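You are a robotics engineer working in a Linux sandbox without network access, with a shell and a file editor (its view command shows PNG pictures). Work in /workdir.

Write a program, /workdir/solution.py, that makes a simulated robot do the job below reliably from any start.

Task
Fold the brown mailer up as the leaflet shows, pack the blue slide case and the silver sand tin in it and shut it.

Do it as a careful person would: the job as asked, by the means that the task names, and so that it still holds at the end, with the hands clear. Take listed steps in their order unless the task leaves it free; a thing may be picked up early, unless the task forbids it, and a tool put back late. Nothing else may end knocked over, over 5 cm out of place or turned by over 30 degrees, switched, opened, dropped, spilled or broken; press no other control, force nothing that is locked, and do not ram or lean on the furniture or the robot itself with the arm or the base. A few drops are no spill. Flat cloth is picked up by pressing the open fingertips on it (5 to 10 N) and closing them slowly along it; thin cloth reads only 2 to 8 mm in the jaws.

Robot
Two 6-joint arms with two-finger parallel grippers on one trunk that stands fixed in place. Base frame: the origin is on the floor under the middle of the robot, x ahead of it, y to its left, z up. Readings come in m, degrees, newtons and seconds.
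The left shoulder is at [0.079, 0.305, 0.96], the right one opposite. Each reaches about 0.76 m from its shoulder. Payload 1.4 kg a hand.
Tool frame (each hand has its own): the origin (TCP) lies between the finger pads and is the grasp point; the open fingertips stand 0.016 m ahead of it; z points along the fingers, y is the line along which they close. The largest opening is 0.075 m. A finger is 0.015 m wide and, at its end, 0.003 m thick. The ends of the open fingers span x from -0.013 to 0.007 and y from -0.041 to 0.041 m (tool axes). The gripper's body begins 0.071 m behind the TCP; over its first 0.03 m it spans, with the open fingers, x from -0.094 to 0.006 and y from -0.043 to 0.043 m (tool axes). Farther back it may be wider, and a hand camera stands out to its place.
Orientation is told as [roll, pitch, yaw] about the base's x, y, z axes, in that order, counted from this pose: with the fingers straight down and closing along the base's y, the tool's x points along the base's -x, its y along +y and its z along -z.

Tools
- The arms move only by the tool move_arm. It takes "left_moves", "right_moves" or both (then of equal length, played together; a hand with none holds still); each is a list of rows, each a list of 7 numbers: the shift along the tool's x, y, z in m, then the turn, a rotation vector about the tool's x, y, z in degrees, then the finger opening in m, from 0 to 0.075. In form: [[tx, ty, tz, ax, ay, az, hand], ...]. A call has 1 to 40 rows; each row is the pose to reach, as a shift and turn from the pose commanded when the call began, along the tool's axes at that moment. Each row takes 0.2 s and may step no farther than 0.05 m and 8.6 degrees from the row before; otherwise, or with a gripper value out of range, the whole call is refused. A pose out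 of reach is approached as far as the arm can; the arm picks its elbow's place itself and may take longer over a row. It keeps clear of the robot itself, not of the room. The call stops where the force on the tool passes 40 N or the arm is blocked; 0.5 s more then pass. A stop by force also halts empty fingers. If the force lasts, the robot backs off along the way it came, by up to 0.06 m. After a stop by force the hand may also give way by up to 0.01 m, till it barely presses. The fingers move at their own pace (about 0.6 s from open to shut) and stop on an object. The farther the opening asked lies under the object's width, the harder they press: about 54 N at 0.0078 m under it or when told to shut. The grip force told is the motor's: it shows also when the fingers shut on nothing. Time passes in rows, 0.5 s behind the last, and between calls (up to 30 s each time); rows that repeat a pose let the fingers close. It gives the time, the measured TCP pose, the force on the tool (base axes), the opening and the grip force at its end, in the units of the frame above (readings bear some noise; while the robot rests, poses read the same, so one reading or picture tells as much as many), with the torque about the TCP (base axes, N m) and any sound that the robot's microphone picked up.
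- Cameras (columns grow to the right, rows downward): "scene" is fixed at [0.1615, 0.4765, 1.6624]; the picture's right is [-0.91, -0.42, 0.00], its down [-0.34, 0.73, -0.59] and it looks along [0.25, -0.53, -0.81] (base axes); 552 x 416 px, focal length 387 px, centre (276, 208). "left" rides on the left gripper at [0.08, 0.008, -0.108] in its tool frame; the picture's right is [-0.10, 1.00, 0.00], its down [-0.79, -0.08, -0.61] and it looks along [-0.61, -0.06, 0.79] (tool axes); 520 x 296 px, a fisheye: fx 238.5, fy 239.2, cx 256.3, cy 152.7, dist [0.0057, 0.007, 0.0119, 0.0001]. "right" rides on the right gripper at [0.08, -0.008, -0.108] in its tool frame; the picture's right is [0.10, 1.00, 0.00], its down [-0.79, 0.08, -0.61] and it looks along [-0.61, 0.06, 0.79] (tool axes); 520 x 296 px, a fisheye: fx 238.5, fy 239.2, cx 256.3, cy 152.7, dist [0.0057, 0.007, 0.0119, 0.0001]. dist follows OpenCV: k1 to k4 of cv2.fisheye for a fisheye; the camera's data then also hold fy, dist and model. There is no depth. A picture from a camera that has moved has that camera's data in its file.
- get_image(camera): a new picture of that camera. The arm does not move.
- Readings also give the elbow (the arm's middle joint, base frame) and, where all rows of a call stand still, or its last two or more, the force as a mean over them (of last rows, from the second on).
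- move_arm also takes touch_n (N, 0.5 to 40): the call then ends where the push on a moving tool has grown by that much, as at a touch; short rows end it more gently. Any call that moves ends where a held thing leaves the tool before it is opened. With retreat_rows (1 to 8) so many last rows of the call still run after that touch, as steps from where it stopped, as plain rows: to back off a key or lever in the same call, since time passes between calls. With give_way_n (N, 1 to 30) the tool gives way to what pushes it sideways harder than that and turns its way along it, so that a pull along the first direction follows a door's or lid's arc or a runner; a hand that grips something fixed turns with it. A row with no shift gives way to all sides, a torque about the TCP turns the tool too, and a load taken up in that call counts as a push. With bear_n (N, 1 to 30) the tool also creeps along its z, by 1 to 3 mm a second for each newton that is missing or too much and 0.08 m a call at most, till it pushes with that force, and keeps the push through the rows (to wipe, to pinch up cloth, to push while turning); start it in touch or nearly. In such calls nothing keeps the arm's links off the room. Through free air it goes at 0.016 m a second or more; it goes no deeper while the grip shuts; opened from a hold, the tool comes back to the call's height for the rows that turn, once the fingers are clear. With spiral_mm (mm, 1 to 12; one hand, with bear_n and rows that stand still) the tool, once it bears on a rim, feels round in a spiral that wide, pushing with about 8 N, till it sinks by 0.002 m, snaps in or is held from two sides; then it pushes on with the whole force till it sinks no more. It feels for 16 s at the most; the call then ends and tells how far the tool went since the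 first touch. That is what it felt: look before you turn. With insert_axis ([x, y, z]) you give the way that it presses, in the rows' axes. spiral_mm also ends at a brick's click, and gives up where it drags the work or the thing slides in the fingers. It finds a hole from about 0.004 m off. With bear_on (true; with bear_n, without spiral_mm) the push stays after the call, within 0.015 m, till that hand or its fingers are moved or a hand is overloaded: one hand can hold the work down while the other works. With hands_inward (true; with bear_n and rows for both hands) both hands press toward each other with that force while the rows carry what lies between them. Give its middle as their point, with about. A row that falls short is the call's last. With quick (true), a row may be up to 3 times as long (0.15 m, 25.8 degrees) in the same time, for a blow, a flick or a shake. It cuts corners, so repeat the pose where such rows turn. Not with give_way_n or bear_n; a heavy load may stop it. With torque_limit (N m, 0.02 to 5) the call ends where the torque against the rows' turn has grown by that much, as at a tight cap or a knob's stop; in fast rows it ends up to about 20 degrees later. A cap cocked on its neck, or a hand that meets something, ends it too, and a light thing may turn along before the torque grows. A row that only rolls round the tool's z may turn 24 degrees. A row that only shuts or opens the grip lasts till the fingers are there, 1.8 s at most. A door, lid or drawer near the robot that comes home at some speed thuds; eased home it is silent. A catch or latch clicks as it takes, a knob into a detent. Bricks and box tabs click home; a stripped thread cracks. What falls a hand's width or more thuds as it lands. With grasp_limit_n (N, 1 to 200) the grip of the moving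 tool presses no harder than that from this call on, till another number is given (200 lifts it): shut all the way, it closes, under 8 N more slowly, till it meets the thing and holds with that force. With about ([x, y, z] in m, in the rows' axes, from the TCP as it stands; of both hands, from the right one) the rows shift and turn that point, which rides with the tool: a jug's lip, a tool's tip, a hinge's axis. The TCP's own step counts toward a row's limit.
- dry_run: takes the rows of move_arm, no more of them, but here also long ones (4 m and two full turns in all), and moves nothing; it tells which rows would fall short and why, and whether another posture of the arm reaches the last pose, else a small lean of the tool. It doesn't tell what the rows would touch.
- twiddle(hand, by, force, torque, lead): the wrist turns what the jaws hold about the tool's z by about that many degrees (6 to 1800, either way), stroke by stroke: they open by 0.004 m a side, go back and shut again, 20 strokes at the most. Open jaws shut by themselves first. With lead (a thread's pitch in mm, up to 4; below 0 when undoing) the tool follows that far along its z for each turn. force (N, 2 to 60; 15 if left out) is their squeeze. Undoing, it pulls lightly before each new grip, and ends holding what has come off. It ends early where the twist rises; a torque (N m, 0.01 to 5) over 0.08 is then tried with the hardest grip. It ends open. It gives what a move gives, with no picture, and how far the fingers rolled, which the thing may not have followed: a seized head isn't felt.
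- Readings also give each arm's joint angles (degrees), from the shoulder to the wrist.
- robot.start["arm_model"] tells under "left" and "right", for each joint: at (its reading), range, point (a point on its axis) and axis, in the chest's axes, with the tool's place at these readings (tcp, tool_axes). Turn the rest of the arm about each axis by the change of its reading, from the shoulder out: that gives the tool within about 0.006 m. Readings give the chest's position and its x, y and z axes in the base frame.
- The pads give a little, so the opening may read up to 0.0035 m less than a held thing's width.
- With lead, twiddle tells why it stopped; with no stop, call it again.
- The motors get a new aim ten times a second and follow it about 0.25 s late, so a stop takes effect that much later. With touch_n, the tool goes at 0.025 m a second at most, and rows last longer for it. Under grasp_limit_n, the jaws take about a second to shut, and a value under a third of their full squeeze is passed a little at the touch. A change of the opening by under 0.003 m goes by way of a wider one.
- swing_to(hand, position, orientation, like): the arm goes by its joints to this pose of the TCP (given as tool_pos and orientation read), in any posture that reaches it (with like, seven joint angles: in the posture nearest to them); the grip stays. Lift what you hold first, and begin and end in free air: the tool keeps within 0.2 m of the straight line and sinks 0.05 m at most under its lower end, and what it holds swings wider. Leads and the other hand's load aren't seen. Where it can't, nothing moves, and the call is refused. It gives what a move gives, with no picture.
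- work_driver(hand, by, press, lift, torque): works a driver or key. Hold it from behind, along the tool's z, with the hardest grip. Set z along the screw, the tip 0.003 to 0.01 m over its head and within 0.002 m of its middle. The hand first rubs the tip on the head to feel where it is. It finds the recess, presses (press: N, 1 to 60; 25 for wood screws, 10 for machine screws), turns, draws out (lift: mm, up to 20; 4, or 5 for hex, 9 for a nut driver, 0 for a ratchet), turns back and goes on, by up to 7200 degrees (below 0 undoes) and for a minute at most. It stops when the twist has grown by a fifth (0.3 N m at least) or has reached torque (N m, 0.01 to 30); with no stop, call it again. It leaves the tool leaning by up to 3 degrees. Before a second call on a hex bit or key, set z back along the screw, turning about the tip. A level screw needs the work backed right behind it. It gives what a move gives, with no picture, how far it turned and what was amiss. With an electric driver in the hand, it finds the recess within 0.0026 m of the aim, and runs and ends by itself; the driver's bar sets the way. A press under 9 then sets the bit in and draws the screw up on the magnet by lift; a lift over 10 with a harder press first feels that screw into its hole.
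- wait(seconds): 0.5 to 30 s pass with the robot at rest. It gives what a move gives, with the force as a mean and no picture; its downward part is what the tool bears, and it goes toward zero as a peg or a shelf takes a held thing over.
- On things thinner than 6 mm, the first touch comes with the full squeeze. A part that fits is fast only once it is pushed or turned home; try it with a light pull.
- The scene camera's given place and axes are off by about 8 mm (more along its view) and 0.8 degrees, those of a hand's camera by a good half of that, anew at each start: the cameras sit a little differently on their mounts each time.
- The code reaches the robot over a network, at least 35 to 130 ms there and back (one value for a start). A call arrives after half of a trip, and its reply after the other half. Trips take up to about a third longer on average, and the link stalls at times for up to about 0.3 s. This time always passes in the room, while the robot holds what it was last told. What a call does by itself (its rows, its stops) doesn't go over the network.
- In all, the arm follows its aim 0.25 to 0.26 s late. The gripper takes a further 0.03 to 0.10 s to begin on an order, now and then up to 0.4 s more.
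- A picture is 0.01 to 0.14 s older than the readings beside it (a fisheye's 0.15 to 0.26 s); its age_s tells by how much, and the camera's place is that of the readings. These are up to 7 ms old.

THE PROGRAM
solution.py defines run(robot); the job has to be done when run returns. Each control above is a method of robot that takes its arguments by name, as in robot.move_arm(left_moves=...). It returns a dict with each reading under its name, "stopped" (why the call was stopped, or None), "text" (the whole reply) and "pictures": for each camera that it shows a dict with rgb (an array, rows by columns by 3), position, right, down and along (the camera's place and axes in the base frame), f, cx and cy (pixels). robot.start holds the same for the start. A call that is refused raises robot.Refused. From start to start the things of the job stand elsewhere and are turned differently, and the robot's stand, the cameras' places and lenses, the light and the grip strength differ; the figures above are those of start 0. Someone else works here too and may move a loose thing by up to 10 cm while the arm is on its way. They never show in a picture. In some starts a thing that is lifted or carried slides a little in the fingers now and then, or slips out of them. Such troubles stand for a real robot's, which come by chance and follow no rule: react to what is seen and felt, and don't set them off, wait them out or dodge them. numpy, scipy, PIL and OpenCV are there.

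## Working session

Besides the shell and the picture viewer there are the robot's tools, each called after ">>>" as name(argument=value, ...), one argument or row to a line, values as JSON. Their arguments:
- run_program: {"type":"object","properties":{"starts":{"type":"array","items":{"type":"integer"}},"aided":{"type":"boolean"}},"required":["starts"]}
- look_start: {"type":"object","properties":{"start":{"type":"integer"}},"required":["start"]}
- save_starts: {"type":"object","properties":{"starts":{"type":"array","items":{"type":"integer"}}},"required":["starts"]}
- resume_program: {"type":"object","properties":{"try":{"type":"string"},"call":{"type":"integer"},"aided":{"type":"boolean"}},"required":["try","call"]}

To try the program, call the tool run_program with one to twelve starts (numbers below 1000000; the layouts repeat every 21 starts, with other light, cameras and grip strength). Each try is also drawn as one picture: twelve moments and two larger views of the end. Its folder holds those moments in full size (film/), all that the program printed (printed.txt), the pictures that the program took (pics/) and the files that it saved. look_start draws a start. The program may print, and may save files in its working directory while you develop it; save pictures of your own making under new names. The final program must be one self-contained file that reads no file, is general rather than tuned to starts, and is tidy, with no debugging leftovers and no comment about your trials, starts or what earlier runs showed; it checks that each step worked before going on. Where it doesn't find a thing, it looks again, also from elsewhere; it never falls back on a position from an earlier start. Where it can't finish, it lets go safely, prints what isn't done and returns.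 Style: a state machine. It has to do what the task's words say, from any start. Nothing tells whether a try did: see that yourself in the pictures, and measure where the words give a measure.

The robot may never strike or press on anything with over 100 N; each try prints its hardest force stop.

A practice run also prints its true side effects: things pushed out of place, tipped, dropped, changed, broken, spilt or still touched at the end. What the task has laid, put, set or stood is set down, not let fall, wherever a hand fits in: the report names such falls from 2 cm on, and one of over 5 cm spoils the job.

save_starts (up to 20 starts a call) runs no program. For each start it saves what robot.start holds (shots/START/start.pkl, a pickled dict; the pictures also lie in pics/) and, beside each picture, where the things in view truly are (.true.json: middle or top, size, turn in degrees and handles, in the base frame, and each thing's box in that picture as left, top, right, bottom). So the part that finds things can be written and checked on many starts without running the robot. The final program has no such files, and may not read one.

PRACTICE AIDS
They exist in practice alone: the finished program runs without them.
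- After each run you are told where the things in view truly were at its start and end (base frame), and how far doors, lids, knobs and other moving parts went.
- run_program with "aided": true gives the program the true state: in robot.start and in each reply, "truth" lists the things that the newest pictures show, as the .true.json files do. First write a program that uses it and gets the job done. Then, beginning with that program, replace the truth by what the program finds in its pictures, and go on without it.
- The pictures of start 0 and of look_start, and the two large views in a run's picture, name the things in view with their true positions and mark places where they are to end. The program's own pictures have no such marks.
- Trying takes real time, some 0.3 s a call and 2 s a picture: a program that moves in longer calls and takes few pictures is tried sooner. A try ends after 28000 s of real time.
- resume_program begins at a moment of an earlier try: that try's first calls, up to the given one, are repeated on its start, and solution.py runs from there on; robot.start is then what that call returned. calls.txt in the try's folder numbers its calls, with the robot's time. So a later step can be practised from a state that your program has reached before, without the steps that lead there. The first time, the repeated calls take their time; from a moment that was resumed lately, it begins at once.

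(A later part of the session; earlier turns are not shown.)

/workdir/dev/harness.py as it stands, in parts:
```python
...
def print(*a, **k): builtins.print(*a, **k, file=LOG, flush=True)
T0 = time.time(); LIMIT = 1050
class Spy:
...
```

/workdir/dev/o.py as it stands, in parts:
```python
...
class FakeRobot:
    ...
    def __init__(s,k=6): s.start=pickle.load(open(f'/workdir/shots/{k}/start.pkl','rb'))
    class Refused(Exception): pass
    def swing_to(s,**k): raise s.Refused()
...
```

```bash
cd /workdir; sed -i 's/    class Refused(Exception): pass/    class Refused(Exception): pass\n    ang={}/' dev/o.py;  (python3 dev/dryall.py 'range(0,20,2)' '[2]' > /tmp/d0.txt 2>&1 &  python3 dev/dryall.py 'range(1,20,2)' '[2]' > /tmp/d1.txt 2>&1; wait); cut -c1-420 /tmp/d0.txt /tmp/d1.txt | sed 's/{[^}]*}//g'
```

```text
0 200 [ 440.   50. -180.] b(l,14,20)  s(r,-27,32) b(l,0,32) | reopen (0, 'right', array([ 72., -20., 175., -43., 109., -76.]), array([  80., -139.,  122.]))
2 202 [ 404.   50. -180.] b(l,-87,0)   s(r,-12,32) b(l,0,32) |
4 204 [440. -50.   0.] b(l,-36,0)   s(r,-21,32) b(l,0,32) | build_side:-1 arms 40
6 206 [440.  50. 180.]  s(r,-10,32) b(l,46,32) | build_side:-1 arms 40
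8 208 [440. -50.   0.] b- draw b(l,-70,0) s- draw s- draw s- draw s- draw | lay_out FAIL the silver sand tin is out of reach
10 210 [432. -50.   0.] b(l,76,0)   s(r,-2,32) b(l,0,32) | build_side:-1 arms 43
12 212 [404.  50. 180.] s(r,10,0)  s(r,-16,32) b(l,80,32) | build_side:-1 arms 38
14 214 [440. -50.  -0.] b(l,-6,0) s(r,7,32)   s(r,-16,32) b(l,0,32) | build_side:-1 arms 41
16 216 [440. -50.   0.] s(r,18,0)  s(r,-16,32) b(l,34,32) | build_side:-1 arms 38
18 218 [ 424.   50. -180.] b(l,7,0) s(r,-10,0)   s(r,-16,32) b(l,0,32) | build_side:-1 arms 43
1 201 [368.  50. 180.] s(r,78,20)  s(r,-16,32) b(l,76,32) | build_side:-1 arms 42
3 203 [ 384.   50. -180.] b(l,-104,0) s(r,3,0)  s(r,-22,32) b(l,0,32) |
5 205 [440. -50.   0.] b(l,-35,20) s(r,-14,0)  s(r,-16,32) b(l,0,32) | build_side:-1 arms 37
7 207 [432.  50. 180.] b(l,64,0) s(r,-10,0)   s(r,-16,32) b(l,0,32) | reopen (0, 'right', array([ 64., -12., 175., -54., 105., -80.]), array([  73., -141.,  147.]))
9 209 [344. -50.   0.] b(l,-61,0)   s(r,-1,32) b(l,0,32) | build_side:-1 arms 38
11 211 [440. -50.   0.] b(l,63,0)  s(r,-9,32) b(l,0,32) | build_side:-1 arms 38
13 213 [420. -50.   0.] b(l,17,0) s(r,-9,0)   s(r,-19,32) b(l,0,32) | build_side:-1 arms 35
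15 215 [ 440.   50. -180.] b(l,-19,32)   s(r,-7,32) b(l,0,32) | build_side:-1 arms 42
17 217 [312. -50.   0.] b(l,-23,20) s(r,-31,0)   s(r,-16,32) b(l,0,32) | build_side:-1 arms 41
19 219 [352. -50.   0.] s(r,6,0)   s(r,-16,32) b(l,-66,32) | build_side:-1 arms 43
```

```bash
cd /workdir; sed -i 's/LIMIT = 1050/LIMIT = 1400/' dev/harness.py; cp -r src dev/src_063; ./mk work
```

```text
(no output)
```

>>> run_program(
  starts=[8,29,12,15,38,39,21,30,24,31,35,34],
  aided=true,
)

```text
start 8: the program ran to its end; ended at 809 s after 387 calls; force stops 0; side effects: none; picture: runs/063_start8/film.png
truly, at the start (base frame, m): brown mailer middle [0.459, 0.057, 0.741], turned -83.0 degrees; blue slide case middle [0.689, 0.284, 0.749], turned 109.0 degrees; brown mailer inside top [0.463, 0.058, 0.743], turned -83.0 degrees; silver sand tin middle [0.735, -0.081, 0.749], turned 153.0 degrees; brown mailer right inner wall middle [0.48, -0.131, 0.741], turned to 0.0 degrees (shut 90.0, open 0.0); brown mailer left inner wall middle [0.437, 0.245, 0.741], turned to 0.0 degrees (shut 90.0, open 0.0); brown mailer right front ear middle [0.388, -0.06, 0.741], turned to -0.0 degrees (shut 90.0, open 0.0); brown mailer right wall top middle [0.477, -0.097, 0.741], turned to 0.0 degrees (shut 90.0, open 0.0); brown mailer left wall top middle [0.441, 0.211, 0.741], turned to 0.0 degrees (shut 90.0, open 0.0)
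truly, at the end (base frame, m): brown mailer middle [0.412, -0.004, 0.741], turned -93.0 degrees; brown mailer right wall top middle [0.409, -0.089, 0.805], turned to 88.1 degrees (shut 90.0, open 0.0); brown mailer right outer wall middle [0.408, -0.092, 0.773], turned to 89.6 degrees (shut 90.0, open 0.0); brown mailer right inner wall middle [0.409, -0.085, 0.774], turned to 91.2 degrees (shut 90.0, open 0.0); brown mailer left wall top middle [0.416, 0.081, 0.805], turned to 88.2 degrees (shut 90.0, open 0.0); brown mailer left outer wall middle [0.416, 0.085, 0.773], turned to 89.6 degrees (shut 90.0, open 0.0); brown mailer left inner wall middle [0.416, 0.077, 0.774], turned to 91.2 degrees (shut 90.0, open 0.0); brown mailer lid middle [0.414, -0.004, 0.802], turned to 92.1 degrees (shut 90.0, open 0.0); brown mailer front wall middle [0.358, -0.001, 0.773], turned to 89.6 degrees (shut 90.0, open 0.0); brown mailer tuck flap middle [0.361, -0.002, 0.772], turned to 87.4 degrees (shut 90.0, open 0.0)
truly, parts that move: brown mailer right inner wall turns from 90 (shut) to 0 (open) degrees: 0 at the start, 0 to 108.2 on the way, 91.2 at the end; brown mailer left inner wall turns from 90 (shut) to 0 (open) degrees: 0 at the start, -0.1 to 110.8 on the way, 91.2 at the end; brown mailer right front ear turns from 90 (shut) to 0 (open) degrees: -0 at the start, -53.2 to 160.5 on the way, 89.5 at the end; brown mailer right wall top turns from 90 (shut) to 0 (open) degrees: 0 at the start, -0.4 to 98.8 on the way, 88.1 at the end; brown mailer left wall top turns from 90 (shut) to 0 (open) degrees: 0 at the start, -0.1 to 90.5 on the way, 88.2 at the end; brown mailer left front ear turns from 90 (shut) to 0 (open) degrees: -0 at the start, -53.2 to 159.5 on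 the way, 89.5 at the end; brown mailer left outer wall turns from 90 (shut) to 0 (open) degrees: -0 at the start, -5 to 90.4 on the way, 89.6 at the end; brown mailer left back ear turns from 90 (shut) to 0 (open) degrees: 0 at the start, -3.8 to 144.9 on the way, 89.5 at the end
END 387 True {('lay_out',): 2}

start 29: the program ran to its end; ended at 944 s after 428 calls; force stops 0; side effects: none; picture: runs/063_start29/film.png
truly, at the start (base frame, m): brown mailer middle [0.459, 0.057, 0.741], turned -83.0 degrees; blue slide case middle [0.689, 0.284, 0.749], turned 109.0 degrees; brown mailer inside top [0.463, 0.058, 0.743], turned -83.0 degrees; silver sand tin middle [0.735, -0.081, 0.749], turned 153.0 degrees; brown mailer left front ear middle [0.363, 0.156, 0.741], turned to -0.0 degrees (shut 90.0, open 0.0); brown mailer left wall top middle [0.441, 0.211, 0.741], turned to 0.0 degrees (shut 90.0, open 0.0); brown mailer left inner wall middle [0.437, 0.245, 0.741], turned to 0.0 degrees (shut 90.0, open 0.0); brown mailer left outer wall middle [0.445, 0.176, 0.741], turned to -0.0 degrees (shut 90.0, open 0.0); brown mailer front wall middle [0.374, 0.048, 0.741], turned to 0.0 degrees (shut 90.0, open 0.0); brown mailer left back ear middle [0.53, 0.175, 0.741], turned to 0.0 degrees (shut 90.0, open 0.0); brown mailer back wall middle [0.544, 0.067, 0.741], turned to -0.0 degrees (shut 90.0, open 0.0); brown mailer right front ear middle [0.388, -0.06, 0.741], turned to -0.0 degrees (shut 90.0, open 0.0); brown mailer left lid wing middle [0.616, 0.176, 0.741], turned to 0.0 degrees (shut 90.0, open 0.0); brown mailer right outer wall middle [0.473, -0.062, 0.741], turned to -0.0 degrees (shut 90.0, open 0.0); brown mailer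 lid middle [0.627, 0.077, 0.741], turned to -0.0 degrees (shut 90.0, open 0.0); brown mailer right back ear middle [0.555, -0.041, 0.741], turned to 0.0 degrees (shut 90.0, open 0.0)
truly, at the end (base frame, m): brown mailer middle [0.407, -0.002, 0.741], turned -92.0 degrees; brown mailer right wall top middle [0.404, -0.087, 0.805], turned to 87.8 degrees (shut 90.0, open 0.0); brown mailer right front ear middle [0.37, -0.086, 0.774], turned to 89.4 degrees (shut 90.0, open 0.0); brown mailer left wall top middle [0.41, 0.083, 0.805], turned to 87.3 degrees (shut 90.0, open 0.0); brown mailer right outer wall middle [0.404, -0.091, 0.773], turned to 89.6 degrees (shut 90.0, open 0.0); brown mailer left front ear middle [0.376, 0.084, 0.774], turned to 89.4 degrees (shut 90.0, open 0.0); brown mailer right inner wall middle [0.404, -0.083, 0.774], turned to 91.5 degrees (shut 90.0, open 0.0); brown mailer left outer wall middle [0.41, 0.086, 0.773], turned to 89.6 degrees (shut 90.0, open 0.0); brown mailer left inner wall middle [0.41, 0.079, 0.774], turned to 92.1 degrees (shut 90.0, open 0.0); brown mailer lid middle [0.407, -0.002, 0.802], turned to 91.3 degrees (shut 90.0, open 0.0); brown mailer front wall middle [0.349, 0.0, 0.772], turned to 83.7 degrees (shut 90.0, open 0.0); brown mailer tuck flap middle [0.355, 0.0, 0.772], turned to 88.1 degrees (shut 90.0, open 0.0)
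truly, parts that move: brown mailer left front ear turns from 90 (shut) to 0 (open) degrees: -0 at the start, -32.1 to 154.2 on the way, 89.4 at the end; brown mailer left wall top turns from 90 (shut) to 0 (open) degrees: 0 at the start, -0.2 to 89.9 on the way, 87.3 at the end; brown mailer left inner wall turns from 90 (shut) to 0 (open) degrees: 0 at the start, 0 to 108 on the way, 92.1 at the end; brown mailer left outer wall turns from 90 (shut) to 0 (open) degrees: -0 at the start, -2.7 to 90.4 on the way, 89.6 at the end; brown mailer front wall turns from 90 (shut) to 0 (open) degrees: 0 at the start, 0 to 149.4 on the way, 83.7 at the end; brown mailer left back ear turns from 90 (shut) to 0 (open) degrees: 0 at the start, -4.1 to 131.3 on the way, 89.5 at the end; brown mailer back wall turns from 90 (shut) to 0 (open) degrees: -0 at the start, -0.1 to 137.5 on the way, 91.2 at the end; brown mailer right front ear turns from 90 (shut) to 0 (open) degrees: -0 at the start, -32.1 to 160.3 on the way, 89.4 at the end
END 428 True {('lay_out',): 3, ('recover',): 2}

start 12: the program ran to its end; ended at 769 s after 353 calls; force stops 0; side effects: none; picture: runs/063_start12/film.png
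truly, at the start (base frame, m): brown mailer middle [0.379, 0.081, 0.741], turned 147.0 degrees; blue slide case middle [0.349, 0.341, 0.749], turned -100.0 degrees; brown mailer inside top [0.377, 0.078, 0.743], turned 147.0 degrees; silver sand tin middle [0.364, -0.244, 0.749], turned -71.0 degrees; brown mailer right front ear middle [0.334, 0.211, 0.741], turned to -0.0 degrees (shut 90.0, open 0.0); brown mailer left lid wing middle [0.37, -0.116, 0.741], turned to 0.0 degrees (shut 90.0, open 0.0); brown mailer lid middle [0.286, -0.061, 0.741], turned to -0.0 degrees (shut 90.0, open 0.0); brown mailer tuck flap middle [0.242, -0.128, 0.741], turned to -0.0 degrees (shut 90.0, open 0.0); brown mailer right outer wall middle [0.278, 0.147, 0.741], turned to -0.0 degrees (shut 90.0, open 0.0); brown mailer right wall top middle [0.249, 0.166, 0.741], turned to -0.0 degrees (shut 90.0, open 0.0); brown mailer front wall middle [0.425, 0.153, 0.741], turned to 0.0 degrees (shut 90.0, open 0.0); brown mailer back wall middle [0.332, 0.01, 0.741], turned to -0.0 degrees (shut 90.0, open 0.0); brown mailer left back ear middle [0.424, -0.049, 0.741], turned to 0.0 degrees (shut 90.0, open 0.0); brown mailer right inner wall middle [0.22, 0.185, 0.741], turned to 0.0 degrees (shut 90.0, open 0.0); brown mailer right lid wing middle [0.202, -0.006, 0.741], turned to 0.0 degrees (shut 90.0, open 0.0); brown mailer right back ear middle [0.242, 0.07, 0.741], turned to 0.0 degrees (shut 90.0, open 0.0)
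truly, at the end (base frame, m): brown mailer middle [0.398, -0.002, 0.741], turned -91.0 degrees; brown mailer right wall top middle [0.397, -0.087, 0.805], turned to 86.0 degrees (shut 90.0, open 0.0); brown mailer left wall top middle [0.4, 0.084, 0.805], turned to 85.1 degrees (shut 90.0, open 0.0); brown mailer right outer wall middle [0.397, -0.09, 0.773], turned to 89.6 degrees (shut 90.0, open 0.0); brown mailer right inner wall middle [0.398, -0.083, 0.774], turned to 93.4 degrees (shut 90.0, open 0.0); brown mailer left outer wall middle [0.4, 0.087, 0.773], turned to 89.6 degrees (shut 90.0, open 0.0); brown mailer left inner wall middle [0.399, 0.08, 0.774], turned to 94.2 degrees (shut 90.0, open 0.0); brown mailer lid middle [0.402, -0.002, 0.802], turned to 93.8 degrees (shut 90.0, open 0.0); brown mailer front wall middle [0.344, -0.001, 0.773], turned to 89.9 degrees (shut 90.0, open 0.0); brown mailer tuck flap middle [0.348, -0.001, 0.772], turned to 85.6 degrees (shut 90.0, open 0.0)
truly, parts that move: brown mailer right front ear turns from 90 (shut) to 0 (open) degrees: -0 at the start, -63.6 to 159 on the way, 89.5 at the end; brown mailer left lid wing turns from 90 (shut) to 0 (open) degrees: 0 at the start, -7.1 to 170.6 on the way, 93.6 at the end; brown mailer lid turns from 90 (shut) to 0 (open) degrees: -0 at the start, -10.5 to 93.9 on the way, 93.8 at the end; brown mailer tuck flap turns from 90 (shut) to 0 (open) degrees: -0 at the start, -0 to 124 on the way, 85.6 at the end; brown mailer right outer wall turns from 90 (shut) to 0 (open) degrees: -0 at the start, -0 to 90.4 on the way, 89.6 at the end; brown mailer right wall top turns from 90 (shut) to 0 (open) degrees: -0 at the start, -0 to 98.7 on the way, 86 at the end; brown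 mailer front wall turns from 90 (shut) to 0 (open) degrees: 0 at the start, 0 to 158.1 on the way, 89.9 at the end; brown mailer back wall turns from 90 (shut) to 0 (open) degrees: -0 at the start, -0.1 to 137.4 on the way, 88.7 at the end
END 353 True {('lay_out',): 2}

start 15: the program ran to its end; ended at 987 s after 432 calls; force stops 0; side effects: none; picture: runs/063_start15/film.png
truly, at the start (base frame, m): brown mailer middle [0.476, -0.042, 0.741], turned -110.0 degrees; blue slide case middle [0.642, 0.194, 0.749], turned -19.0 degrees; brown mailer inside top [0.48, -0.043, 0.743], turned -110.0 degrees; silver sand tin middle [0.537, -0.364, 0.749], turned -145.0 degrees; brown mailer right inner wall middle [0.411, -0.219, 0.741], turned to 0.0 degrees (shut 90.0, open 0.0); brown mailer right wall top middle [0.423, -0.187, 0.741], turned to 0.0 degrees (shut 90.0, open 0.0)
truly, at the end (base frame, m): brown mailer middle [0.427, 0.0, 0.741], turned -96.0 degrees; brown mailer left wall top middle [0.436, 0.085, 0.804], turned to 93.2 degrees (shut 90.0, open 0.0); brown mailer right wall top middle [0.418, -0.085, 0.805], turned to 85.4 degrees (shut 90.0, open 0.0); brown mailer left outer wall middle [0.436, 0.088, 0.773], turned to 89.6 degrees (shut 90.0, open 0.0); brown mailer right outer wall middle [0.418, -0.088, 0.773], turned to 89.6 degrees (shut 90.0, open 0.0); brown mailer left lid wing middle [0.434, 0.076, 0.784], turned to 92.5 degrees (shut 90.0, open 0.0); brown mailer left inner wall middle [0.436, 0.081, 0.773], turned to 86.2 degrees (shut 90.0, open 0.0); brown mailer right lid wing middle [0.418, -0.075, 0.784], turned to 94.3 degrees (shut 90.0, open 0.0); brown mailer tuck flap middle [0.376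, 0.006, 0.781], turned to 93.3 degrees (shut 90.0, open 0.0); brown mailer front wall middle [0.373, 0.006, 0.773], turned to 89.0 degrees (shut 90.0, open 0.0)
truly, parts that move: brown mailer right inner wall turns from 90 (shut) to 0 (open) degrees: 0 at the start, 0 to 111.5 on the way, 93.9 at the end; brown mailer right wall top turns from 90 (shut) to 0 (open) degrees: 0 at the start, -0.1 to 99.2 on the way, 85.4 at the end; brown mailer left front ear turns from 90 (shut) to 0 (open) degrees: -0 at the start, -30 to 157.9 on the way, 89.5 at the end; brown mailer left inner wall turns from 90 (shut) to 0 (open) degrees: 0 at the start, 0 to 111.6 on the way, 86.2 at the end; brown mailer left wall top turns from 90 (shut) to 0 (open) degrees: 0 at the start, -0.2 to 95 on the way, 93.2 at the end; brown mailer right outer wall turns from 90 (shut) to 0 (open) degrees: -0 at the start, -0.4 to 90.4 on the way, 89.6 at the end; brown mailer right front ear turns from 90 (shut) to 0 (open) degrees: -0 at the start, -30 to 159.3 on the way, 89.5 at the end; brown mailer right back ear turns from 90 (shut) to 0 (open) degrees: 0 at the start, -4.5 to 153.6 on the way, 89.5 at the end
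END 432 True {('lay_out',): 3, ('close',): 2, ('press_lid',): 2}

start 38: the program ran to its end; ended at 826 s after 419 calls; force stops 0; side effects: none; picture: runs/063_start38/film.png
truly, at the start (base frame, m): brown mailer middle [0.326, -0.114, 0.741], turned -89.0 degrees; blue slide case middle [0.473, 0.083, 0.749], turned -24.0 degrees; brown mailer inside top [0.33, -0.114, 0.743], turned -89.0 degrees; silver sand tin middle [0.276, -0.43, 0.749], turned 175.0 degrees; brown mailer right wall top middle [0.33, -0.269, 0.741], turned to 0.0 degrees (shut 90.0, open 0.0); brown mailer right inner wall middle [0.33, -0.303, 0.741], turned to 0.0 degrees (shut 90.0, open 0.0); brown mailer right outer wall middle [0.329, -0.234, 0.741], turned to -0.0 degrees (shut 90.0, open 0.0); brown mailer right front ear middle [0.245, -0.224, 0.741], turned to -0.0 degrees (shut 90.0, open 0.0); brown mailer right back ear middle [0.413, -0.221, 0.741], turned to 0.0 degrees (shut 90.0, open 0.0); brown mailer front wall middle [0.241, -0.116, 0.741], turned to 0.0 degrees (shut 90.0, open 0.0); brown mailer back wall middle [0.412, -0.112, 0.741], turned to -0.0 degrees (shut 90.0, open 0.0); brown mailer right lid wing middle [0.498, -0.21, 0.741], turned to 0.0 degrees (shut 90.0, open 0.0); brown mailer lid middle [0.496, -0.11, 0.741], turned to -0.0 degrees (shut 90.0, open 0.0); brown mailer left inner wall middle [0.322, 0.075, 0.741], turned to 0.0 degrees (shut 90.0, open 0.0); brown mailer left front ear middle [0.24, -0.007, 0.741], turned to -0.0 degrees (shut 90.0, open 0.0); brown mailer left outer wall middle [0.324, 0.006, 0.741], turned to -0.0 degrees (shut 90.0, open 0.0)
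truly, at the end (base frame, m): brown mailer middle [0.398, -0.007, 0.741], turned -90.0 degrees; brown mailer right wall top middle [0.398, -0.093, 0.805], turned to 89.5 degrees (shut 90.0, open 0.0); brown mailer right outer wall middle [0.398, -0.096, 0.773], turned to 89.6 degrees (shut 90.0, open 0.0); brown mailer right inner wall middle [0.398, -0.089, 0.774], turned to 89.8 degrees (shut 90.0, open 0.0); brown mailer left wall top middle [0.398, 0.078, 0.805], turned to 88.6 degrees (shut 90.0, open 0.0); brown mailer left outer wall middle [0.397, 0.081, 0.773], turned to 89.6 degrees (shut 90.0, open 0.0); brown mailer left inner wall middle [0.398, 0.074, 0.774], turned to 90.7 degrees (shut 90.0, open 0.0); brown mailer left lid wing middle [0.399, 0.068, 0.779], turned to 94.1 degrees (shut 90.0, open 0.0); brown mailer lid middle [0.398, -0.007, 0.802], turned to 91.4 degrees (shut 90.0, open 0.0); brown mailer front wall middle [0.343, -0.008, 0.773], turned to 89.2 degrees (shut 90.0, open 0.0)
truly, parts that move: brown mailer right wall top turns from 90 (shut) to 0 (open) degrees: 0 at the start, -0.3 to 99 on the way, 89.5 at the end; brown mailer right inner wall turns from 90 (shut) to 0 (open) degrees: 0 at the start, 0 to 110.4 on the way, 89.8 at the end; brown mailer right outer wall turns from 90 (shut) to 0 (open) degrees: -0 at the start, -0 to 90.4 on the way, 89.6 at the end; brown mailer right front ear turns from 90 (shut) to 0 (open) degrees: -0 at the start, -40 to 159.7 on the way, 89.5 at the end; brown mailer right back ear turns from 90 (shut) to 0 (open) degrees: 0 at the start, -3.6 to 156.6 on the way, 89.5 at the end; brown mailer front wall turns from 90 (shut) to 0 (open) degrees: 0 at the start, 0 to 151.3 on the way,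 89.2 at the end; brown mailer back wall turns from 90 (shut) to 0 (open) degrees: -0 at the start, -0.1 to 137.2 on the way, 91.1 at the end; brown mailer right lid wing turns from 90 (shut) to 0 (open) degrees: 0 at the start, 0 to 169.5 on the way, 92.5 at the end
END 419 True {('lay_out',): 4, ('pack', 'silver sand tin'): 2}

start 39: the program ran to its end; ended at 752 s after 365 calls; force stops 0; side effects: none; picture: runs/063_start39/film.png
truly, at the start (base frame, m): brown mailer middle [0.365, -0.127, 0.741], turned -127.0 degrees; blue slide case middle [0.459, 0.169, 0.749], turned -173.0 degrees; brown mailer inside top [0.369, -0.129, 0.743], turned -127.0 degrees; silver sand tin middle [0.38, -0.357, 0.749], turned -48.0 degrees; brown mailer left front ear middle [0.364, 0.011, 0.741], turned to -0.0 degrees (shut 90.0, open 0.0); brown mailer front wall middle [0.297, -0.075, 0.741], turned to 0.0 degrees (shut 90.0, open 0.0); brown mailer left outer wall middle [0.438, -0.031, 0.741], turned to -0.0 degrees (shut 90.0, open 0.0); brown mailer right inner wall middle [0.252, -0.278, 0.741], turned to 0.0 degrees (shut 90.0, open 0.0); brown mailer right wall top middle [0.272, -0.25, 0.741], turned to 0.0 degrees (shut 90.0, open 0.0); brown mailer right back ear middle [0.367, -0.264, 0.741], turned to 0.0 degrees (shut 90.0, open 0.0); brown mailer left wall top middle [0.459, -0.003, 0.741], turned to 0.0 degrees (shut 90.0, open 0.0); brown mailer right outer wall middle [0.293, -0.222, 0.741], turned to -0.0 degrees (shut 90.0, open 0.0); brown mailer left inner wall middle [0.479, 0.024, 0.741], turned to 0.0 degrees (shut 90.0, open 0.0); brown mailer right front ear middle [0.233, -0.163, 0.741], turned to -0.0 degrees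 (shut 90.0, open 0.0); brown mailer right lid wing middle [0.441, -0.309, 0.741], turned to 0.0 degrees (shut 90.0, open 0.0); brown mailer back wall middle [0.434, -0.178, 0.741], turned to -0.0 degrees (shut 90.0, open 0.0)
truly, at the end (base frame, m): brown mailer middle [0.401, -0.006, 0.741], turned -89.0 degrees; brown mailer right wall top middle [0.403, -0.091, 0.805], turned to 85.0 degrees (shut 90.0, open 0.0); brown mailer left wall top middle [0.399, 0.08, 0.805], turned to 83.2 degrees (shut 90.0, open 0.0); brown mailer right outer wall middle [0.403, -0.094, 0.773], turned to 89.6 degrees (shut 90.0, open 0.0); brown mailer left outer wall middle [0.399, 0.083, 0.773], turned to 89.6 degrees (shut 90.0, open 0.0); brown mailer right inner wall middle [0.403, -0.087, 0.774], turned to 94.3 degrees (shut 90.0, open 0.0); brown mailer left inner wall middle [0.399, 0.076, 0.774], turned to 96.1 degrees (shut 90.0, open 0.0); brown mailer front wall middle [0.347, -0.007, 0.773], turned to 89.2 degrees (shut 90.0, open 0.0); brown mailer lid middle [0.402, -0.006, 0.802], turned to 91.3 degrees (shut 90.0, open 0.0)
truly, parts that move: brown mailer left front ear turns from 90 (shut) to 0 (open) degrees: -0 at the start, -38.1 to 158 on the way, 89.5 at the end; brown mailer front wall turns from 90 (shut) to 0 (open) degrees: 0 at the start, 0 to 150.8 on the way, 89.2 at the end; brown mailer left outer wall turns from 90 (shut) to 0 (open) degrees: -0 at the start, -2.7 to 90.4 on the way, 89.6 at the end; brown mailer right inner wall turns from 90 (shut) to 0 (open) degrees: 0 at the start, 0 to 109.9 on the way, 94.3 at the end; brown mailer right wall top turns from 90 (shut) to 0 (open) degrees: 0 at the start, -0.1 to 99.2 on the way, 85 at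 the end; brown mailer right back ear turns from 90 (shut) to 0 (open) degrees: 0 at the start, -3.9 to 153.6 on the way, 89.5 at the end; brown mailer left wall top turns from 90 (shut) to 0 (open) degrees: 0 at the start, -0.2 to 88.6 on the way, 83.2 at the end; brown mailer right outer wall turns from 90 (shut) to 0 (open) degrees: -0 at the start, -0 to 90.4 on the way, 89.6 at the end
END 365 True {('lay_out',): 2}

start 21: the program ran to its end; ended at 745 s after 358 calls; force stops 0; side effects: none; picture: runs/063_start21/film.png
truly, at the start (base frame, m): brown mailer middle [0.432, -0.198, 0.741], turned -131.0 degrees; blue slide case middle [0.522, 0.141, 0.749], turned 14.0 degrees; brown mailer inside top [0.435, -0.2, 0.743], turned -131.0 degrees; silver sand tin middle [0.467, -0.516, 0.749], turned -34.0 degrees; brown mailer right inner wall middle [0.307, -0.34, 0.741], turned to 0.0 degrees (shut 90.0, open 0.0); brown mailer right wall top middle [0.33, -0.314, 0.741], turned to 0.0 degrees (shut 90.0, open 0.0); brown mailer right back ear middle [0.423, -0.335, 0.741], turned to 0.0 degrees (shut 90.0, open 0.0); brown mailer right outer wall middle [0.353, -0.288, 0.741], turned to -0.0 degrees (shut 90.0, open 0.0); brown mailer right lid wing middle [0.493, -0.385, 0.741], turned to 0.0 degrees (shut 90.0, open 0.0)
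truly, at the end (base frame, m): brown mailer middle [0.386, -0.016, 0.741], turned -91.0 degrees; brown mailer right wall top middle [0.385, -0.101, 0.805], turned to 86.4 degrees (shut 90.0, open 0.0); brown mailer right outer wall middle [0.385, -0.105, 0.773], turned to 89.6 degrees (shut 90.0, open 0.0); brown mailer right inner wall middle [0.386, -0.098, 0.774], turned to 92.9 degrees (shut 90.0, open 0.0); brown mailer right lid wing middle [0.393, -0.089, 0.782], turned to 100.4 degrees (shut 90.0, open 0.0); brown mailer left wall top middle [0.387, 0.069, 0.805], turned to 83.7 degrees (shut 90.0, open 0.0); brown mailer left outer wall middle [0.387, 0.072, 0.773], turned to 89.6 degrees (shut 90.0, open 0.0); brown mailer left inner wall middle [0.387, 0.065, 0.774], turned to 95.6 degrees (shut 90.0, open 0.0); brown mailer left lid wing middle [0.395, 0.06, 0.781], turned to 91.4 degrees (shut 90.0, open 0.0); brown mailer left back ear middle [0.421, 0.069, 0.774], turned to 89.4 degrees (shut 90.0, open 0.0); brown mailer lid middle [0.395, -0.016, 0.805], turned to 95.6 degrees (shut 90.0, open 0.0); brown mailer tuck flap middle [0.339, -0.016, 0.777], turned to 83.3 degrees (shut 90.0, open 0.0); brown mailer front wall middle [0.333, -0.016, 0.773], turned to 90.3 degrees (shut 90.0, open 0.0)
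truly, parts that move: brown mailer right inner wall turns from 90 (shut) to 0 (open) degrees: 0 at the start, 0 to 103 on the way, 92.9 at the end; brown mailer right wall top turns from 90 (shut) to 0 (open) degrees: 0 at the start, 0 to 97.1 on the way, 86.4 at the end; brown mailer right back ear turns from 90 (shut) to 0 (open) degrees: 0 at the start, -4.7 to 159.4 on the way, 89.4 at the end; brown mailer right outer wall turns from 90 (shut) to 0 (open) degrees: -0 at the start, -0.1 to 90.4 on the way, 89.6 at the end; brown mailer right lid wing turns from 90 (shut) to 0 (open) degrees: 0 at the start, 0 to 172 on the way, 100.4 at the end; brown mailer right front ear turns from 90 (shut) to 0 (open) degrees: -0 at the start, -32.4 to 158.5 on the way, 89.5 at the end; brown mailer back wall turns from 90 (shut) to 0 (open) degrees: -0 at the start, -0.1 to 137.9 on the way, 83.9 at the end; brown mailer lid turns from 90 (shut) to 0 (open) degrees: -0 at the start, -10.1 to 95.6 on the way, 95.6 at the end
END 358 True {('fold_wing', 1): 2}

start 30: the program ran to its end; ended at 809 s after 387 calls; force stops 0; side effects: none; picture: runs/063_start30/film.png
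truly, at the start (base frame, m): brown mailer middle [0.444, -0.044, 0.741], turned 66.0 degrees; blue slide case middle [0.322, 0.365, 0.749], turned -61.0 degrees; brown mailer inside top [0.44, -0.042, 0.743], turned 66.0 degrees; silver sand tin middle [0.454, -0.308, 0.749], turned -150.0 degrees; brown mailer left back ear middle [0.323, -0.109, 0.741], turned to 0.0 degrees (shut 90.0, open 0.0); brown mailer left outer wall middle [0.396, -0.153, 0.741], turned to -0.0 degrees (shut 90.0, open 0.0); brown mailer left lid wing middle [0.248, -0.067, 0.741], turned to 0.0 degrees (shut 90.0, open 0.0); brown mailer left wall top middle [0.382, -0.185, 0.741], turned to 0.0 degrees (shut 90.0, open 0.0); brown mailer left inner wall middle [0.368, -0.217, 0.741], turned to 0.0 degrees (shut 90.0, open 0.0); brown mailer back wall middle [0.366, -0.009, 0.741], turned to -0.0 degrees (shut 90.0, open 0.0); brown mailer lid middle [0.289, 0.025, 0.741], turned to -0.0 degrees (shut 90.0, open 0.0); brown mailer left front ear middle [0.477, -0.177, 0.741], turned to -0.0 degrees (shut 90.0, open 0.0); brown mailer tuck flap middle [0.215, 0.057, 0.741], turned to -0.0 degrees (shut 90.0, open 0.0); brown mailer front wall middle [0.522, -0.078, 0.741], turned to 0.0 degrees (shut 90.0, open 0.0); brown mailer right back ear middle [0.411, 0.09, 0.741], turned to 0.0 degrees (shut 90.0, open 0.0); brown mailer right lid wing middle [0.329, 0.116, 0.741], turned to 0.0 degrees (shut 90.0, open 0.0)
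truly, at the end (base frame, m): brown mailer middle [0.404, -0.005, 0.741], turned -89.0 degrees; brown mailer right wall top middle [0.405, -0.09, 0.805], turned to 88.2 degrees (shut 90.0, open 0.0); brown mailer right outer wall middle [0.405, -0.093, 0.773], turned to 89.6 degrees (shut 90.0, open 0.0); brown mailer left wall top middle [0.402, 0.08, 0.805], turned to 84.8 degrees (shut 90.0, open 0.0); brown mailer right inner wall middle [0.405, -0.086, 0.774], turned to 91.2 degrees (shut 90.0, open 0.0); brown mailer right lid wing middle [0.406, -0.08, 0.779], turned to 93.8 degrees (shut 90.0, open 0.0); brown mailer left outer wall middle [0.402, 0.084, 0.773], turned to 89.6 degrees (shut 90.0, open 0.0); brown mailer left inner wall middle [0.402, 0.077, 0.774], turned to 94.5 degrees (shut 90.0, open 0.0); brown mailer front wall middle [0.349, -0.006, 0.773], turned to 89.1 degrees (shut 90.0, open 0.0); brown mailer lid middle [0.404, -0.005, 0.802], turned to 91.2 degrees (shut 90.0, open 0.0)
truly, parts that move: brown mailer left back ear turns from 90 (shut) to 0 (open) degrees: 0 at the start, -3.6 to 144.6 on the way, 89.5 at the end; brown mailer left outer wall turns from 90 (shut) to 0 (open) degrees: -0 at the start, -2.8 to 90.4 on the way, 89.6 at the end; brown mailer left lid wing turns from 90 (shut) to 0 (open) degrees: 0 at the start, -7.6 to 172 on the way, 94.4 at the end; brown mailer left wall top turns from 90 (shut) to 0 (open) degrees: 0 at the start, -0.2 to 89.8 on the way, 84.8 at the end; brown mailer left inner wall turns from 90 (shut) to 0 (open) degrees: 0 at the start, 0 to 111.2 on the way, 94.5 at the end; brown mailer back wall turns from 90 (shut) to 0 (open) degrees: -0 at the start, -0.1 to 137.1 on the way, 91.2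 at the end; brown mailer lid turns from 90 (shut) to 0 (open) degrees: -0 at the start, -9.8 to 91.3 on the way, 91.2 at the end; brown mailer left front ear turns from 90 (shut) to 0 (open) degrees: -0 at the start, -39.5 to 154.9 on the way, 89.5 at the end
END 387 True {('lay_out',): 3}

start 24: the program ran to its end; ended at 836 s after 369 calls; force stops 0; side effects: none; picture: runs/063_start24/film.png
truly, at the start (base frame, m): brown mailer middle [0.31, -0.11, 0.741], turned -145.0 degrees; blue slide case middle [0.287, 0.149, 0.749], turned 76.0 degrees; brown mailer inside top [0.312, -0.114, 0.743], turned -145.0 degrees; silver sand tin middle [0.27, -0.341, 0.749], turned -35.0 degrees; brown mailer front wall middle [0.261, -0.041, 0.741], turned to 0.0 degrees (shut 90.0, open 0.0); brown mailer left front ear middle [0.351, 0.021, 0.741], turned to -0.0 degrees (shut 90.0, open 0.0); brown mailer right front ear middle [0.173, -0.104, 0.741], turned to -0.0 degrees (shut 90.0, open 0.0); brown mailer left outer wall middle [0.408, -0.041, 0.741], turned to -0.0 degrees (shut 90.0, open 0.0); brown mailer right back ear middle [0.269, -0.242, 0.741], turned to 0.0 degrees (shut 90.0, open 0.0); brown mailer right lid wing middle [0.326, -0.307, 0.741], turned to 0.0 degrees (shut 90.0, open 0.0); brown mailer left wall top middle [0.437, -0.021, 0.741], turned to 0.0 degrees (shut 90.0, open 0.0); brown mailer right outer wall middle [0.212, -0.179, 0.741], turned to -0.0 degrees (shut 90.0, open 0.0); brown mailer right wall top middle [0.183, -0.199, 0.741], turned to 0.0 degrees (shut 90.0, open 0.0); brown mailer left inner wall middle [0.465, -0.002, 0.741], turned to 0.0 degrees (shut 90.0, open 0.0); brown mailer right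 inner wall middle [0.155, -0.219, 0.741], turned to 0.0 degrees (shut 90.0, open 0.0); brown mailer back wall middle [0.359, -0.18, 0.741], turned to -0.0 degrees (shut 90.0, open 0.0)
truly, at the end (base frame, m): brown mailer middle [0.387, -0.004, 0.741], turned -93.0 degrees; brown mailer right wall top middle [0.383, -0.089, 0.805], turned to 89.7 degrees (shut 90.0, open 0.0); brown mailer right outer wall middle [0.382, -0.092, 0.773], turned to 89.6 degrees (shut 90.0, open 0.0); brown mailer right inner wall middle [0.383, -0.085, 0.774], turned to 89.6 degrees (shut 90.0, open 0.0); brown mailer left wall top middle [0.391, 0.081, 0.805], turned to 88.8 degrees (shut 90.0, open 0.0); brown mailer left outer wall middle [0.392, 0.084, 0.773], turned to 89.6 degrees (shut 90.0, open 0.0); brown mailer left inner wall middle [0.391, 0.077, 0.774], turned to 90.6 degrees (shut 90.0, open 0.0); brown mailer lid middle [0.387, -0.004, 0.802], turned to 91.4 degrees (shut 90.0, open 0.0); brown mailer front wall middle [0.333, -0.001, 0.773], turned to 89.2 degrees (shut 90.0, open 0.0)
truly, parts that move: brown mailer front wall turns from 90 (shut) to 0 (open) degrees: 0 at the start, 0 to 154.6 on the way, 89.2 at the end; brown mailer left front ear turns from 90 (shut) to 0 (open) degrees: -0 at the start, -52 to 155.4 on the way, 89.5 at the end; brown mailer right front ear turns from 90 (shut) to 0 (open) degrees: -0 at the start, -52 to 155.8 on the way, 89.5 at the end; brown mailer left outer wall turns from 90 (shut) to 0 (open) degrees: -0 at the start, -3.4 to 90.4 on the way, 89.6 at the end; brown mailer right back ear turns from 90 (shut) to 0 (open) degrees: 0 at the start, -3.8 to 156.6 on the way, 89.5 at the end; brown mailer right lid wing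 turns from 90 (shut) to 0 (open) degrees: 0 at the start, 0 to 172 on the way, 94.8 at the end; brown mailer left wall top turns from 90 (shut) to 0 (open) degrees: 0 at the start, -0.2 to 91.5 on the way, 88.8 at the end; brown mailer right outer wall turns from 90 (shut) to 0 (open) degrees: -0 at the start, -0.1 to 90.4 on the way, 89.6 at the end
END 369 True {}

start 31: the program ran to its end; ended at 857 s after 392 calls; force stops 0; side effects: none; picture: runs/063_start31/film.png
truly, at the start (base frame, m): brown mailer middle [0.354, -0.154, 0.741], turned -75.0 degrees; blue slide case middle [0.545, 0.114, 0.749], turned -104.0 degrees; brown mailer inside top [0.358, -0.153, 0.743], turned -75.0 degrees; silver sand tin middle [0.569, -0.321, 0.749], turned -105.0 degrees; brown mailer right front ear middle [0.302, -0.281, 0.741], turned to -0.0 degrees (shut 90.0, open 0.0); brown mailer front wall middle [0.272, -0.177, 0.741], turned to 0.0 degrees (shut 90.0, open 0.0); brown mailer right outer wall middle [0.386, -0.27, 0.741], turned to -0.0 degrees (shut 90.0, open 0.0); brown mailer right wall top middle [0.395, -0.303, 0.741], turned to 0.0 degrees (shut 90.0, open 0.0); brown mailer right inner wall middle [0.404, -0.336, 0.741], turned to 0.0 degrees (shut 90.0, open 0.0); brown mailer right back ear middle [0.464, -0.236, 0.741], turned to 0.0 degrees (shut 90.0, open 0.0); brown mailer back wall middle [0.437, -0.131, 0.741], turned to -0.0 degrees (shut 90.0, open 0.0); brown mailer left front ear middle [0.244, -0.071, 0.741], turned to -0.0 degrees (shut 90.0, open 0.0); brown mailer left outer wall middle [0.322, -0.038, 0.741], turned to -0.0 degrees (shut 90.0, open 0.0); brown mailer right lid wing middle [0.544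, -0.205, 0.741], turned to 0.0 degrees (shut 90.0, open 0.0); brown mailer left wall top middle [0.313, -0.005, 0.741], turned to 0.0 degrees (shut 90.0, open 0.0); brown mailer left back ear middle [0.406, -0.027, 0.741], turned to 0.0 degrees (shut 90.0, open 0.0)
truly, at the end (base frame, m): brown mailer middle [0.402, -0.005, 0.741], turned -91.0 degrees; brown mailer right wall top middle [0.401, -0.09, 0.805], turned to 88.0 degrees (shut 90.0, open 0.0); brown mailer left wall top middle [0.403, 0.081, 0.805], turned to 86.6 degrees (shut 90.0, open 0.0); brown mailer right outer wall middle [0.401, -0.093, 0.773], turned to 89.5 degrees (shut 90.0, open 0.0); brown mailer left outer wall middle [0.403, 0.084, 0.773], turned to 89.5 degrees (shut 90.0, open 0.0); brown mailer right inner wall middle [0.401, -0.086, 0.774], turned to 91.4 degrees (shut 90.0, open 0.0); brown mailer right lid wing middle [0.406, -0.08, 0.783], turned to 94.3 degrees (shut 90.0, open 0.0); brown mailer left inner wall middle [0.403, 0.077, 0.774], turned to 92.8 degrees (shut 90.0, open 0.0); brown mailer left lid wing middle [0.408, 0.071, 0.783], turned to 92.5 degrees (shut 90.0, open 0.0); brown mailer tuck flap middle [0.353, -0.004, 0.78], turned to 87.2 degrees (shut 90.0, open 0.0); brown mailer lid middle [0.408, -0.005, 0.806], turned to 91.9 degrees (shut 90.0, open 0.0); brown mailer front wall middle [0.348, -0.004, 0.773], turned to 89.8 degrees (shut 90.0, open 0.0)
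truly, parts that move: brown mailer right front ear turns from 90 (shut) to 0 (open) degrees: -0 at the start, -46.4 to 158.9 on the way, 89.5 at the end; brown mailer front wall turns from 90 (shut) to 0 (open) degrees: 0 at the start, 0 to 153 on the way, 89.8 at the end; brown mailer right outer wall turns from 90 (shut) to 0 (open) degrees: -0 at the start, -0 to 90.4 on the way, 89.5 at the end; brown mailer right wall top turns from 90 (shut) to 0 (open) degrees: 0 at the start, -0.3 to 98.6 on the way, 88 at the end; brown mailer right inner wall turns from 90 (shut) to 0 (open) degrees: 0 at the start, 0 to 109.6 on the way, 91.4 at the end; brown mailer right back ear turns from 90 (shut) to 0 (open) degrees: 0 at the start, -3.8 to 154.8 on the way, 89.4 at the end; brown mailer back wall turns from 90 (shut) to 0 (open) degrees: -0 at the start, -0.1 to 137.3 on the way, 86.1 at the end; brown mailer left front ear turns from 90 (shut) to 0 (open) degrees: -0 at the start, -46.4 to 157 on the way, 89.5 at the end
END 392 True {('lay_out',): 3}

start 35: the program ran to its end; ended at 13 s after 13 calls; force stops 0; side effects: none; picture: runs/063_start35/film.png
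truly, at the start (base frame, m): brown mailer middle [0.417, -0.004, 0.741], turned -84.0 degrees; blue slide case middle [0.497, 0.274, 0.749], turned 174.0 degrees; brown mailer inside top [0.421, -0.004, 0.743], turned -84.0 degrees; silver sand tin middle [0.624, -0.222, 0.749], turned -44.0 degrees; brown mailer left front ear middle [0.322, 0.095, 0.741], turned to -0.0 degrees (shut 90.0, open 0.0); brown mailer front wall middle [0.332, -0.014, 0.741], turned to 0.0 degrees (shut 90.0, open 0.0); brown mailer left outer wall middle [0.404, 0.115, 0.741], turned to -0.0 degrees (shut 90.0, open 0.0); brown mailer left wall top middle [0.4, 0.15, 0.741], turned to 0.0 degrees (shut 90.0, open 0.0); brown mailer left inner wall middle [0.397, 0.184, 0.741], turned to 0.0 degrees (shut 90.0, open 0.0); brown mailer left back ear middle [0.489, 0.113, 0.741], turned to 0.0 degrees (shut 90.0, open 0.0); brown mailer right front ear middle [0.345, -0.122, 0.741], turned to -0.0 degrees (shut 90.0, open 0.0); brown mailer back wall middle [0.502, 0.005, 0.741], turned to -0.0 degrees (shut 90.0, open 0.0); brown mailer right outer wall middle [0.43, -0.124, 0.741], turned to -0.0 degrees (shut 90.0, open 0.0); brown mailer right inner wall middle [0.437, -0.192, 0.741], turned to 0.0 degrees (shut 90.0, open 0.0); brown mailer right wall top middle [0.434, -0.158, 0.741], turned to 0.0 degrees (shut 90.0, open 0.0); brown mailer left lid wing middle [0.575, 0.114, 0.741], turned to 0.0 degrees (shut 90.0, open 0.0)
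truly, at the end (base frame, m): brown mailer middle [0.417, -0.004, 0.741], turned -84.0 degrees; blue slide case middle [0.497, 0.274, 0.749], turned 174.0 degrees; brown mailer inside top [0.421, -0.004, 0.743], turned -84.0 degrees; brown mailer left inner wall middle [0.397, 0.184, 0.741], turned to 0.0 degrees (shut 90.0, open 0.0); brown mailer right inner wall middle [0.437, -0.192, 0.741], turned to 0.0 degrees (shut 90.0, open 0.0); brown mailer left wall top middle [0.4, 0.15, 0.741], turned to 0.0 degrees (shut 90.0, open 0.0); brown mailer right wall top middle [0.434, -0.158, 0.741], turned to 0.0 degrees (shut 90.0, open 0.0); brown mailer right front ear middle [0.345, -0.122, 0.741], turned to -0.0 degrees (shut 90.0, open 0.0); brown mailer left outer wall middle [0.404, 0.115, 0.741], turned to -0.0 degrees (shut 90.0, open 0.0); brown mailer left front ear middle [0.322, 0.095, 0.741], turned to -0.0 degrees (shut 90.0, open 0.0); brown mailer right outer wall middle [0.43, -0.124, 0.741], turned to -0.0 degrees (shut 90.0, open 0.0); brown mailer left back ear middle [0.489, 0.113, 0.741], turned to 0.0 degrees (shut 90.0, open 0.0); brown mailer right back ear middle [0.512, -0.103, 0.741], turned to 0.0 degrees (shut 90.0, open 0.0); brown mailer front wall middle [0.332, -0.014, 0.741], turned to 0.0 degrees (shut 90.0, open 0.0)
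truly, parts that move: brown mailer left front ear turns from 90 (shut) to 0 (open) degrees: -0 at the start, -0 to -0 on the way, -0 at the end; brown mailer front wall turns from 90 (shut) to 0 (open) degrees: 0 at the start, 0 to 0 on the way, 0 at the end; brown mailer left outer wall turns from 90 (shut) to 0 (open) degrees: -0 at the start, -0 to -0 on the way, -0 at the end; brown mailer left wall top turns from 90 (shut) to 0 (open) degrees: 0 at the start, 0 to 0 on the way, 0 at the end; brown mailer left inner wall turns from 90 (shut) to 0 (open) degrees: 0 at the start, 0 to 0 on the way, 0 at the end; brown mailer left back ear turns from 90 (shut) to 0 (open) degrees: 0 at the start, 0 to 0 on the way, 0 at the end; brown mailer right front ear turns from 90 (shut) to 0 (open) degrees: -0 at the start, -0 to -0 on the way, -0 at the end; brown mailer back wall turns from 90 (shut) to 0 (open) degrees: -0 at the start, -0 to -0 on the way, -0 at the end
END 13 False {('survey',): 3, ('recover',): 3}

start 34: the program ran to its end; ended at 13 s after 13 calls; force stops 0; side effects: none; picture: runs/063_start34/film.png
truly, at the start (base frame, m): brown mailer middle [0.376, -0.113, 0.741], turned -78.0 degrees; blue slide case middle [0.445, 0.155, 0.749], turned -163.0 degrees; brown mailer inside top [0.38, -0.112, 0.743], turned -78.0 degrees; silver sand tin middle [0.474, -0.366, 0.749], turned 21.0 degrees; brown mailer left front ear middle [0.27, -0.025, 0.741], turned to -0.0 degrees (shut 90.0, open 0.0); brown mailer left wall top middle [0.343, 0.038, 0.741], turned to 0.0 degrees (shut 90.0, open 0.0); brown mailer left outer wall middle [0.35, 0.004, 0.741], turned to -0.0 degrees (shut 90.0, open 0.0); brown mailer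 left inner wall middle [0.335, 0.071, 0.741], turned to 0.0 degrees (shut 90.0, open 0.0); brown mailer front wall middle [0.292, -0.131, 0.741], turned to 0.0 degrees (shut 90.0, open 0.0); brown mailer left back ear middle [0.435, 0.011, 0.741], turned to 0.0 degrees (shut 90.0, open 0.0); brown mailer back wall middle [0.459, -0.095, 0.741], turned to -0.0 degrees (shut 90.0, open 0.0); brown mailer left lid wing middle [0.52, 0.021, 0.741], turned to 0.0 degrees (shut 90.0, open 0.0); brown mailer right front ear middle [0.317, -0.237, 0.741], turned to -0.0 degrees (shut 90.0, open 0.0); brown mailer right outer wall middle [0.401, -0.23, 0.741], turned to -0.0 degrees (shut 90.0, open 0.0); brown mailer lid middle [0.541, -0.077, 0.741], turned to -0.0 degrees (shut 90.0, open 0.0); brown mailer right back ear middle [0.481, -0.201, 0.741], turned to 0.0 degrees (shut 90.0, open 0.0)
truly, at the end (base frame, m): brown mailer middle [0.376, -0.113, 0.741], turned -78.0 degrees; blue slide case middle [0.445, 0.155, 0.749], turned -163.0 degrees; brown mailer inside top [0.38, -0.112, 0.743], turned -78.0 degrees; silver sand tin middle [0.474, -0.366, 0.749], turned 21.0 degrees; brown mailer right inner wall middle [0.416, -0.298, 0.741], turned to 0.0 degrees (shut 90.0, open 0.0); brown mailer right front ear middle [0.317, -0.237, 0.741], turned to -0.0 degrees (shut 90.0, open 0.0); brown mailer right wall top middle [0.409, -0.265, 0.741], turned to 0.0 degrees (shut 90.0, open 0.0); brown mailer right outer wall middle [0.401, -0.23, 0.741], turned to -0.0 degrees (shut 90.0, open 0.0); brown mailer right back ear middle [0.481, -0.201, 0.741], turned to 0.0 degrees (shut 90.0, open 0.0); brown mailer front wall middle [0.292, -0.131, 0.741], turned to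 0.0 degrees (shut 90.0, open 0.0); brown mailer left inner wall middle [0.335, 0.071, 0.741], turned to 0.0 degrees (shut 90.0, open 0.0); brown mailer back wall middle [0.459, -0.095, 0.741], turned to -0.0 degrees (shut 90.0, open 0.0); brown mailer left wall top middle [0.343, 0.038, 0.741], turned to 0.0 degrees (shut 90.0, open 0.0); brown mailer left front ear middle [0.27, -0.025, 0.741], turned to -0.0 degrees (shut 90.0, open 0.0)
truly, parts that move: brown mailer left front ear turns from 90 (shut) to 0 (open) degrees: -0 at the start, -0 to -0 on the way, -0 at the end; brown mailer left wall top turns from 90 (shut) to 0 (open) degrees: 0 at the start, 0 to 0 on the way, 0 at the end; brown mailer left outer wall turns from 90 (shut) to 0 (open) degrees: -0 at the start, -0 to -0 on the way, -0 at the end; brown mailer left inner wall turns from 90 (shut) to 0 (open) degrees: 0 at the start, 0 to 0 on the way, 0 at the end; brown mailer front wall turns from 90 (shut) to 0 (open) degrees: 0 at the start, 0 to 0 on the way, 0 at the end; brown mailer left back ear turns from 90 (shut) to 0 (open) degrees: 0 at the start, 0 to 0 on the way, 0 at the end; brown mailer back wall turns from 90 (shut) to 0 (open) degrees: -0 at the start, -0 to -0 on the way, -0 at the end; brown mailer left lid wing turns from 90 (shut) to 0 (open) degrees: 0 at the start, 0 to 0 on the way, 0 at the end
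END 13 False {('survey',): 3, ('recover',): 3}
```

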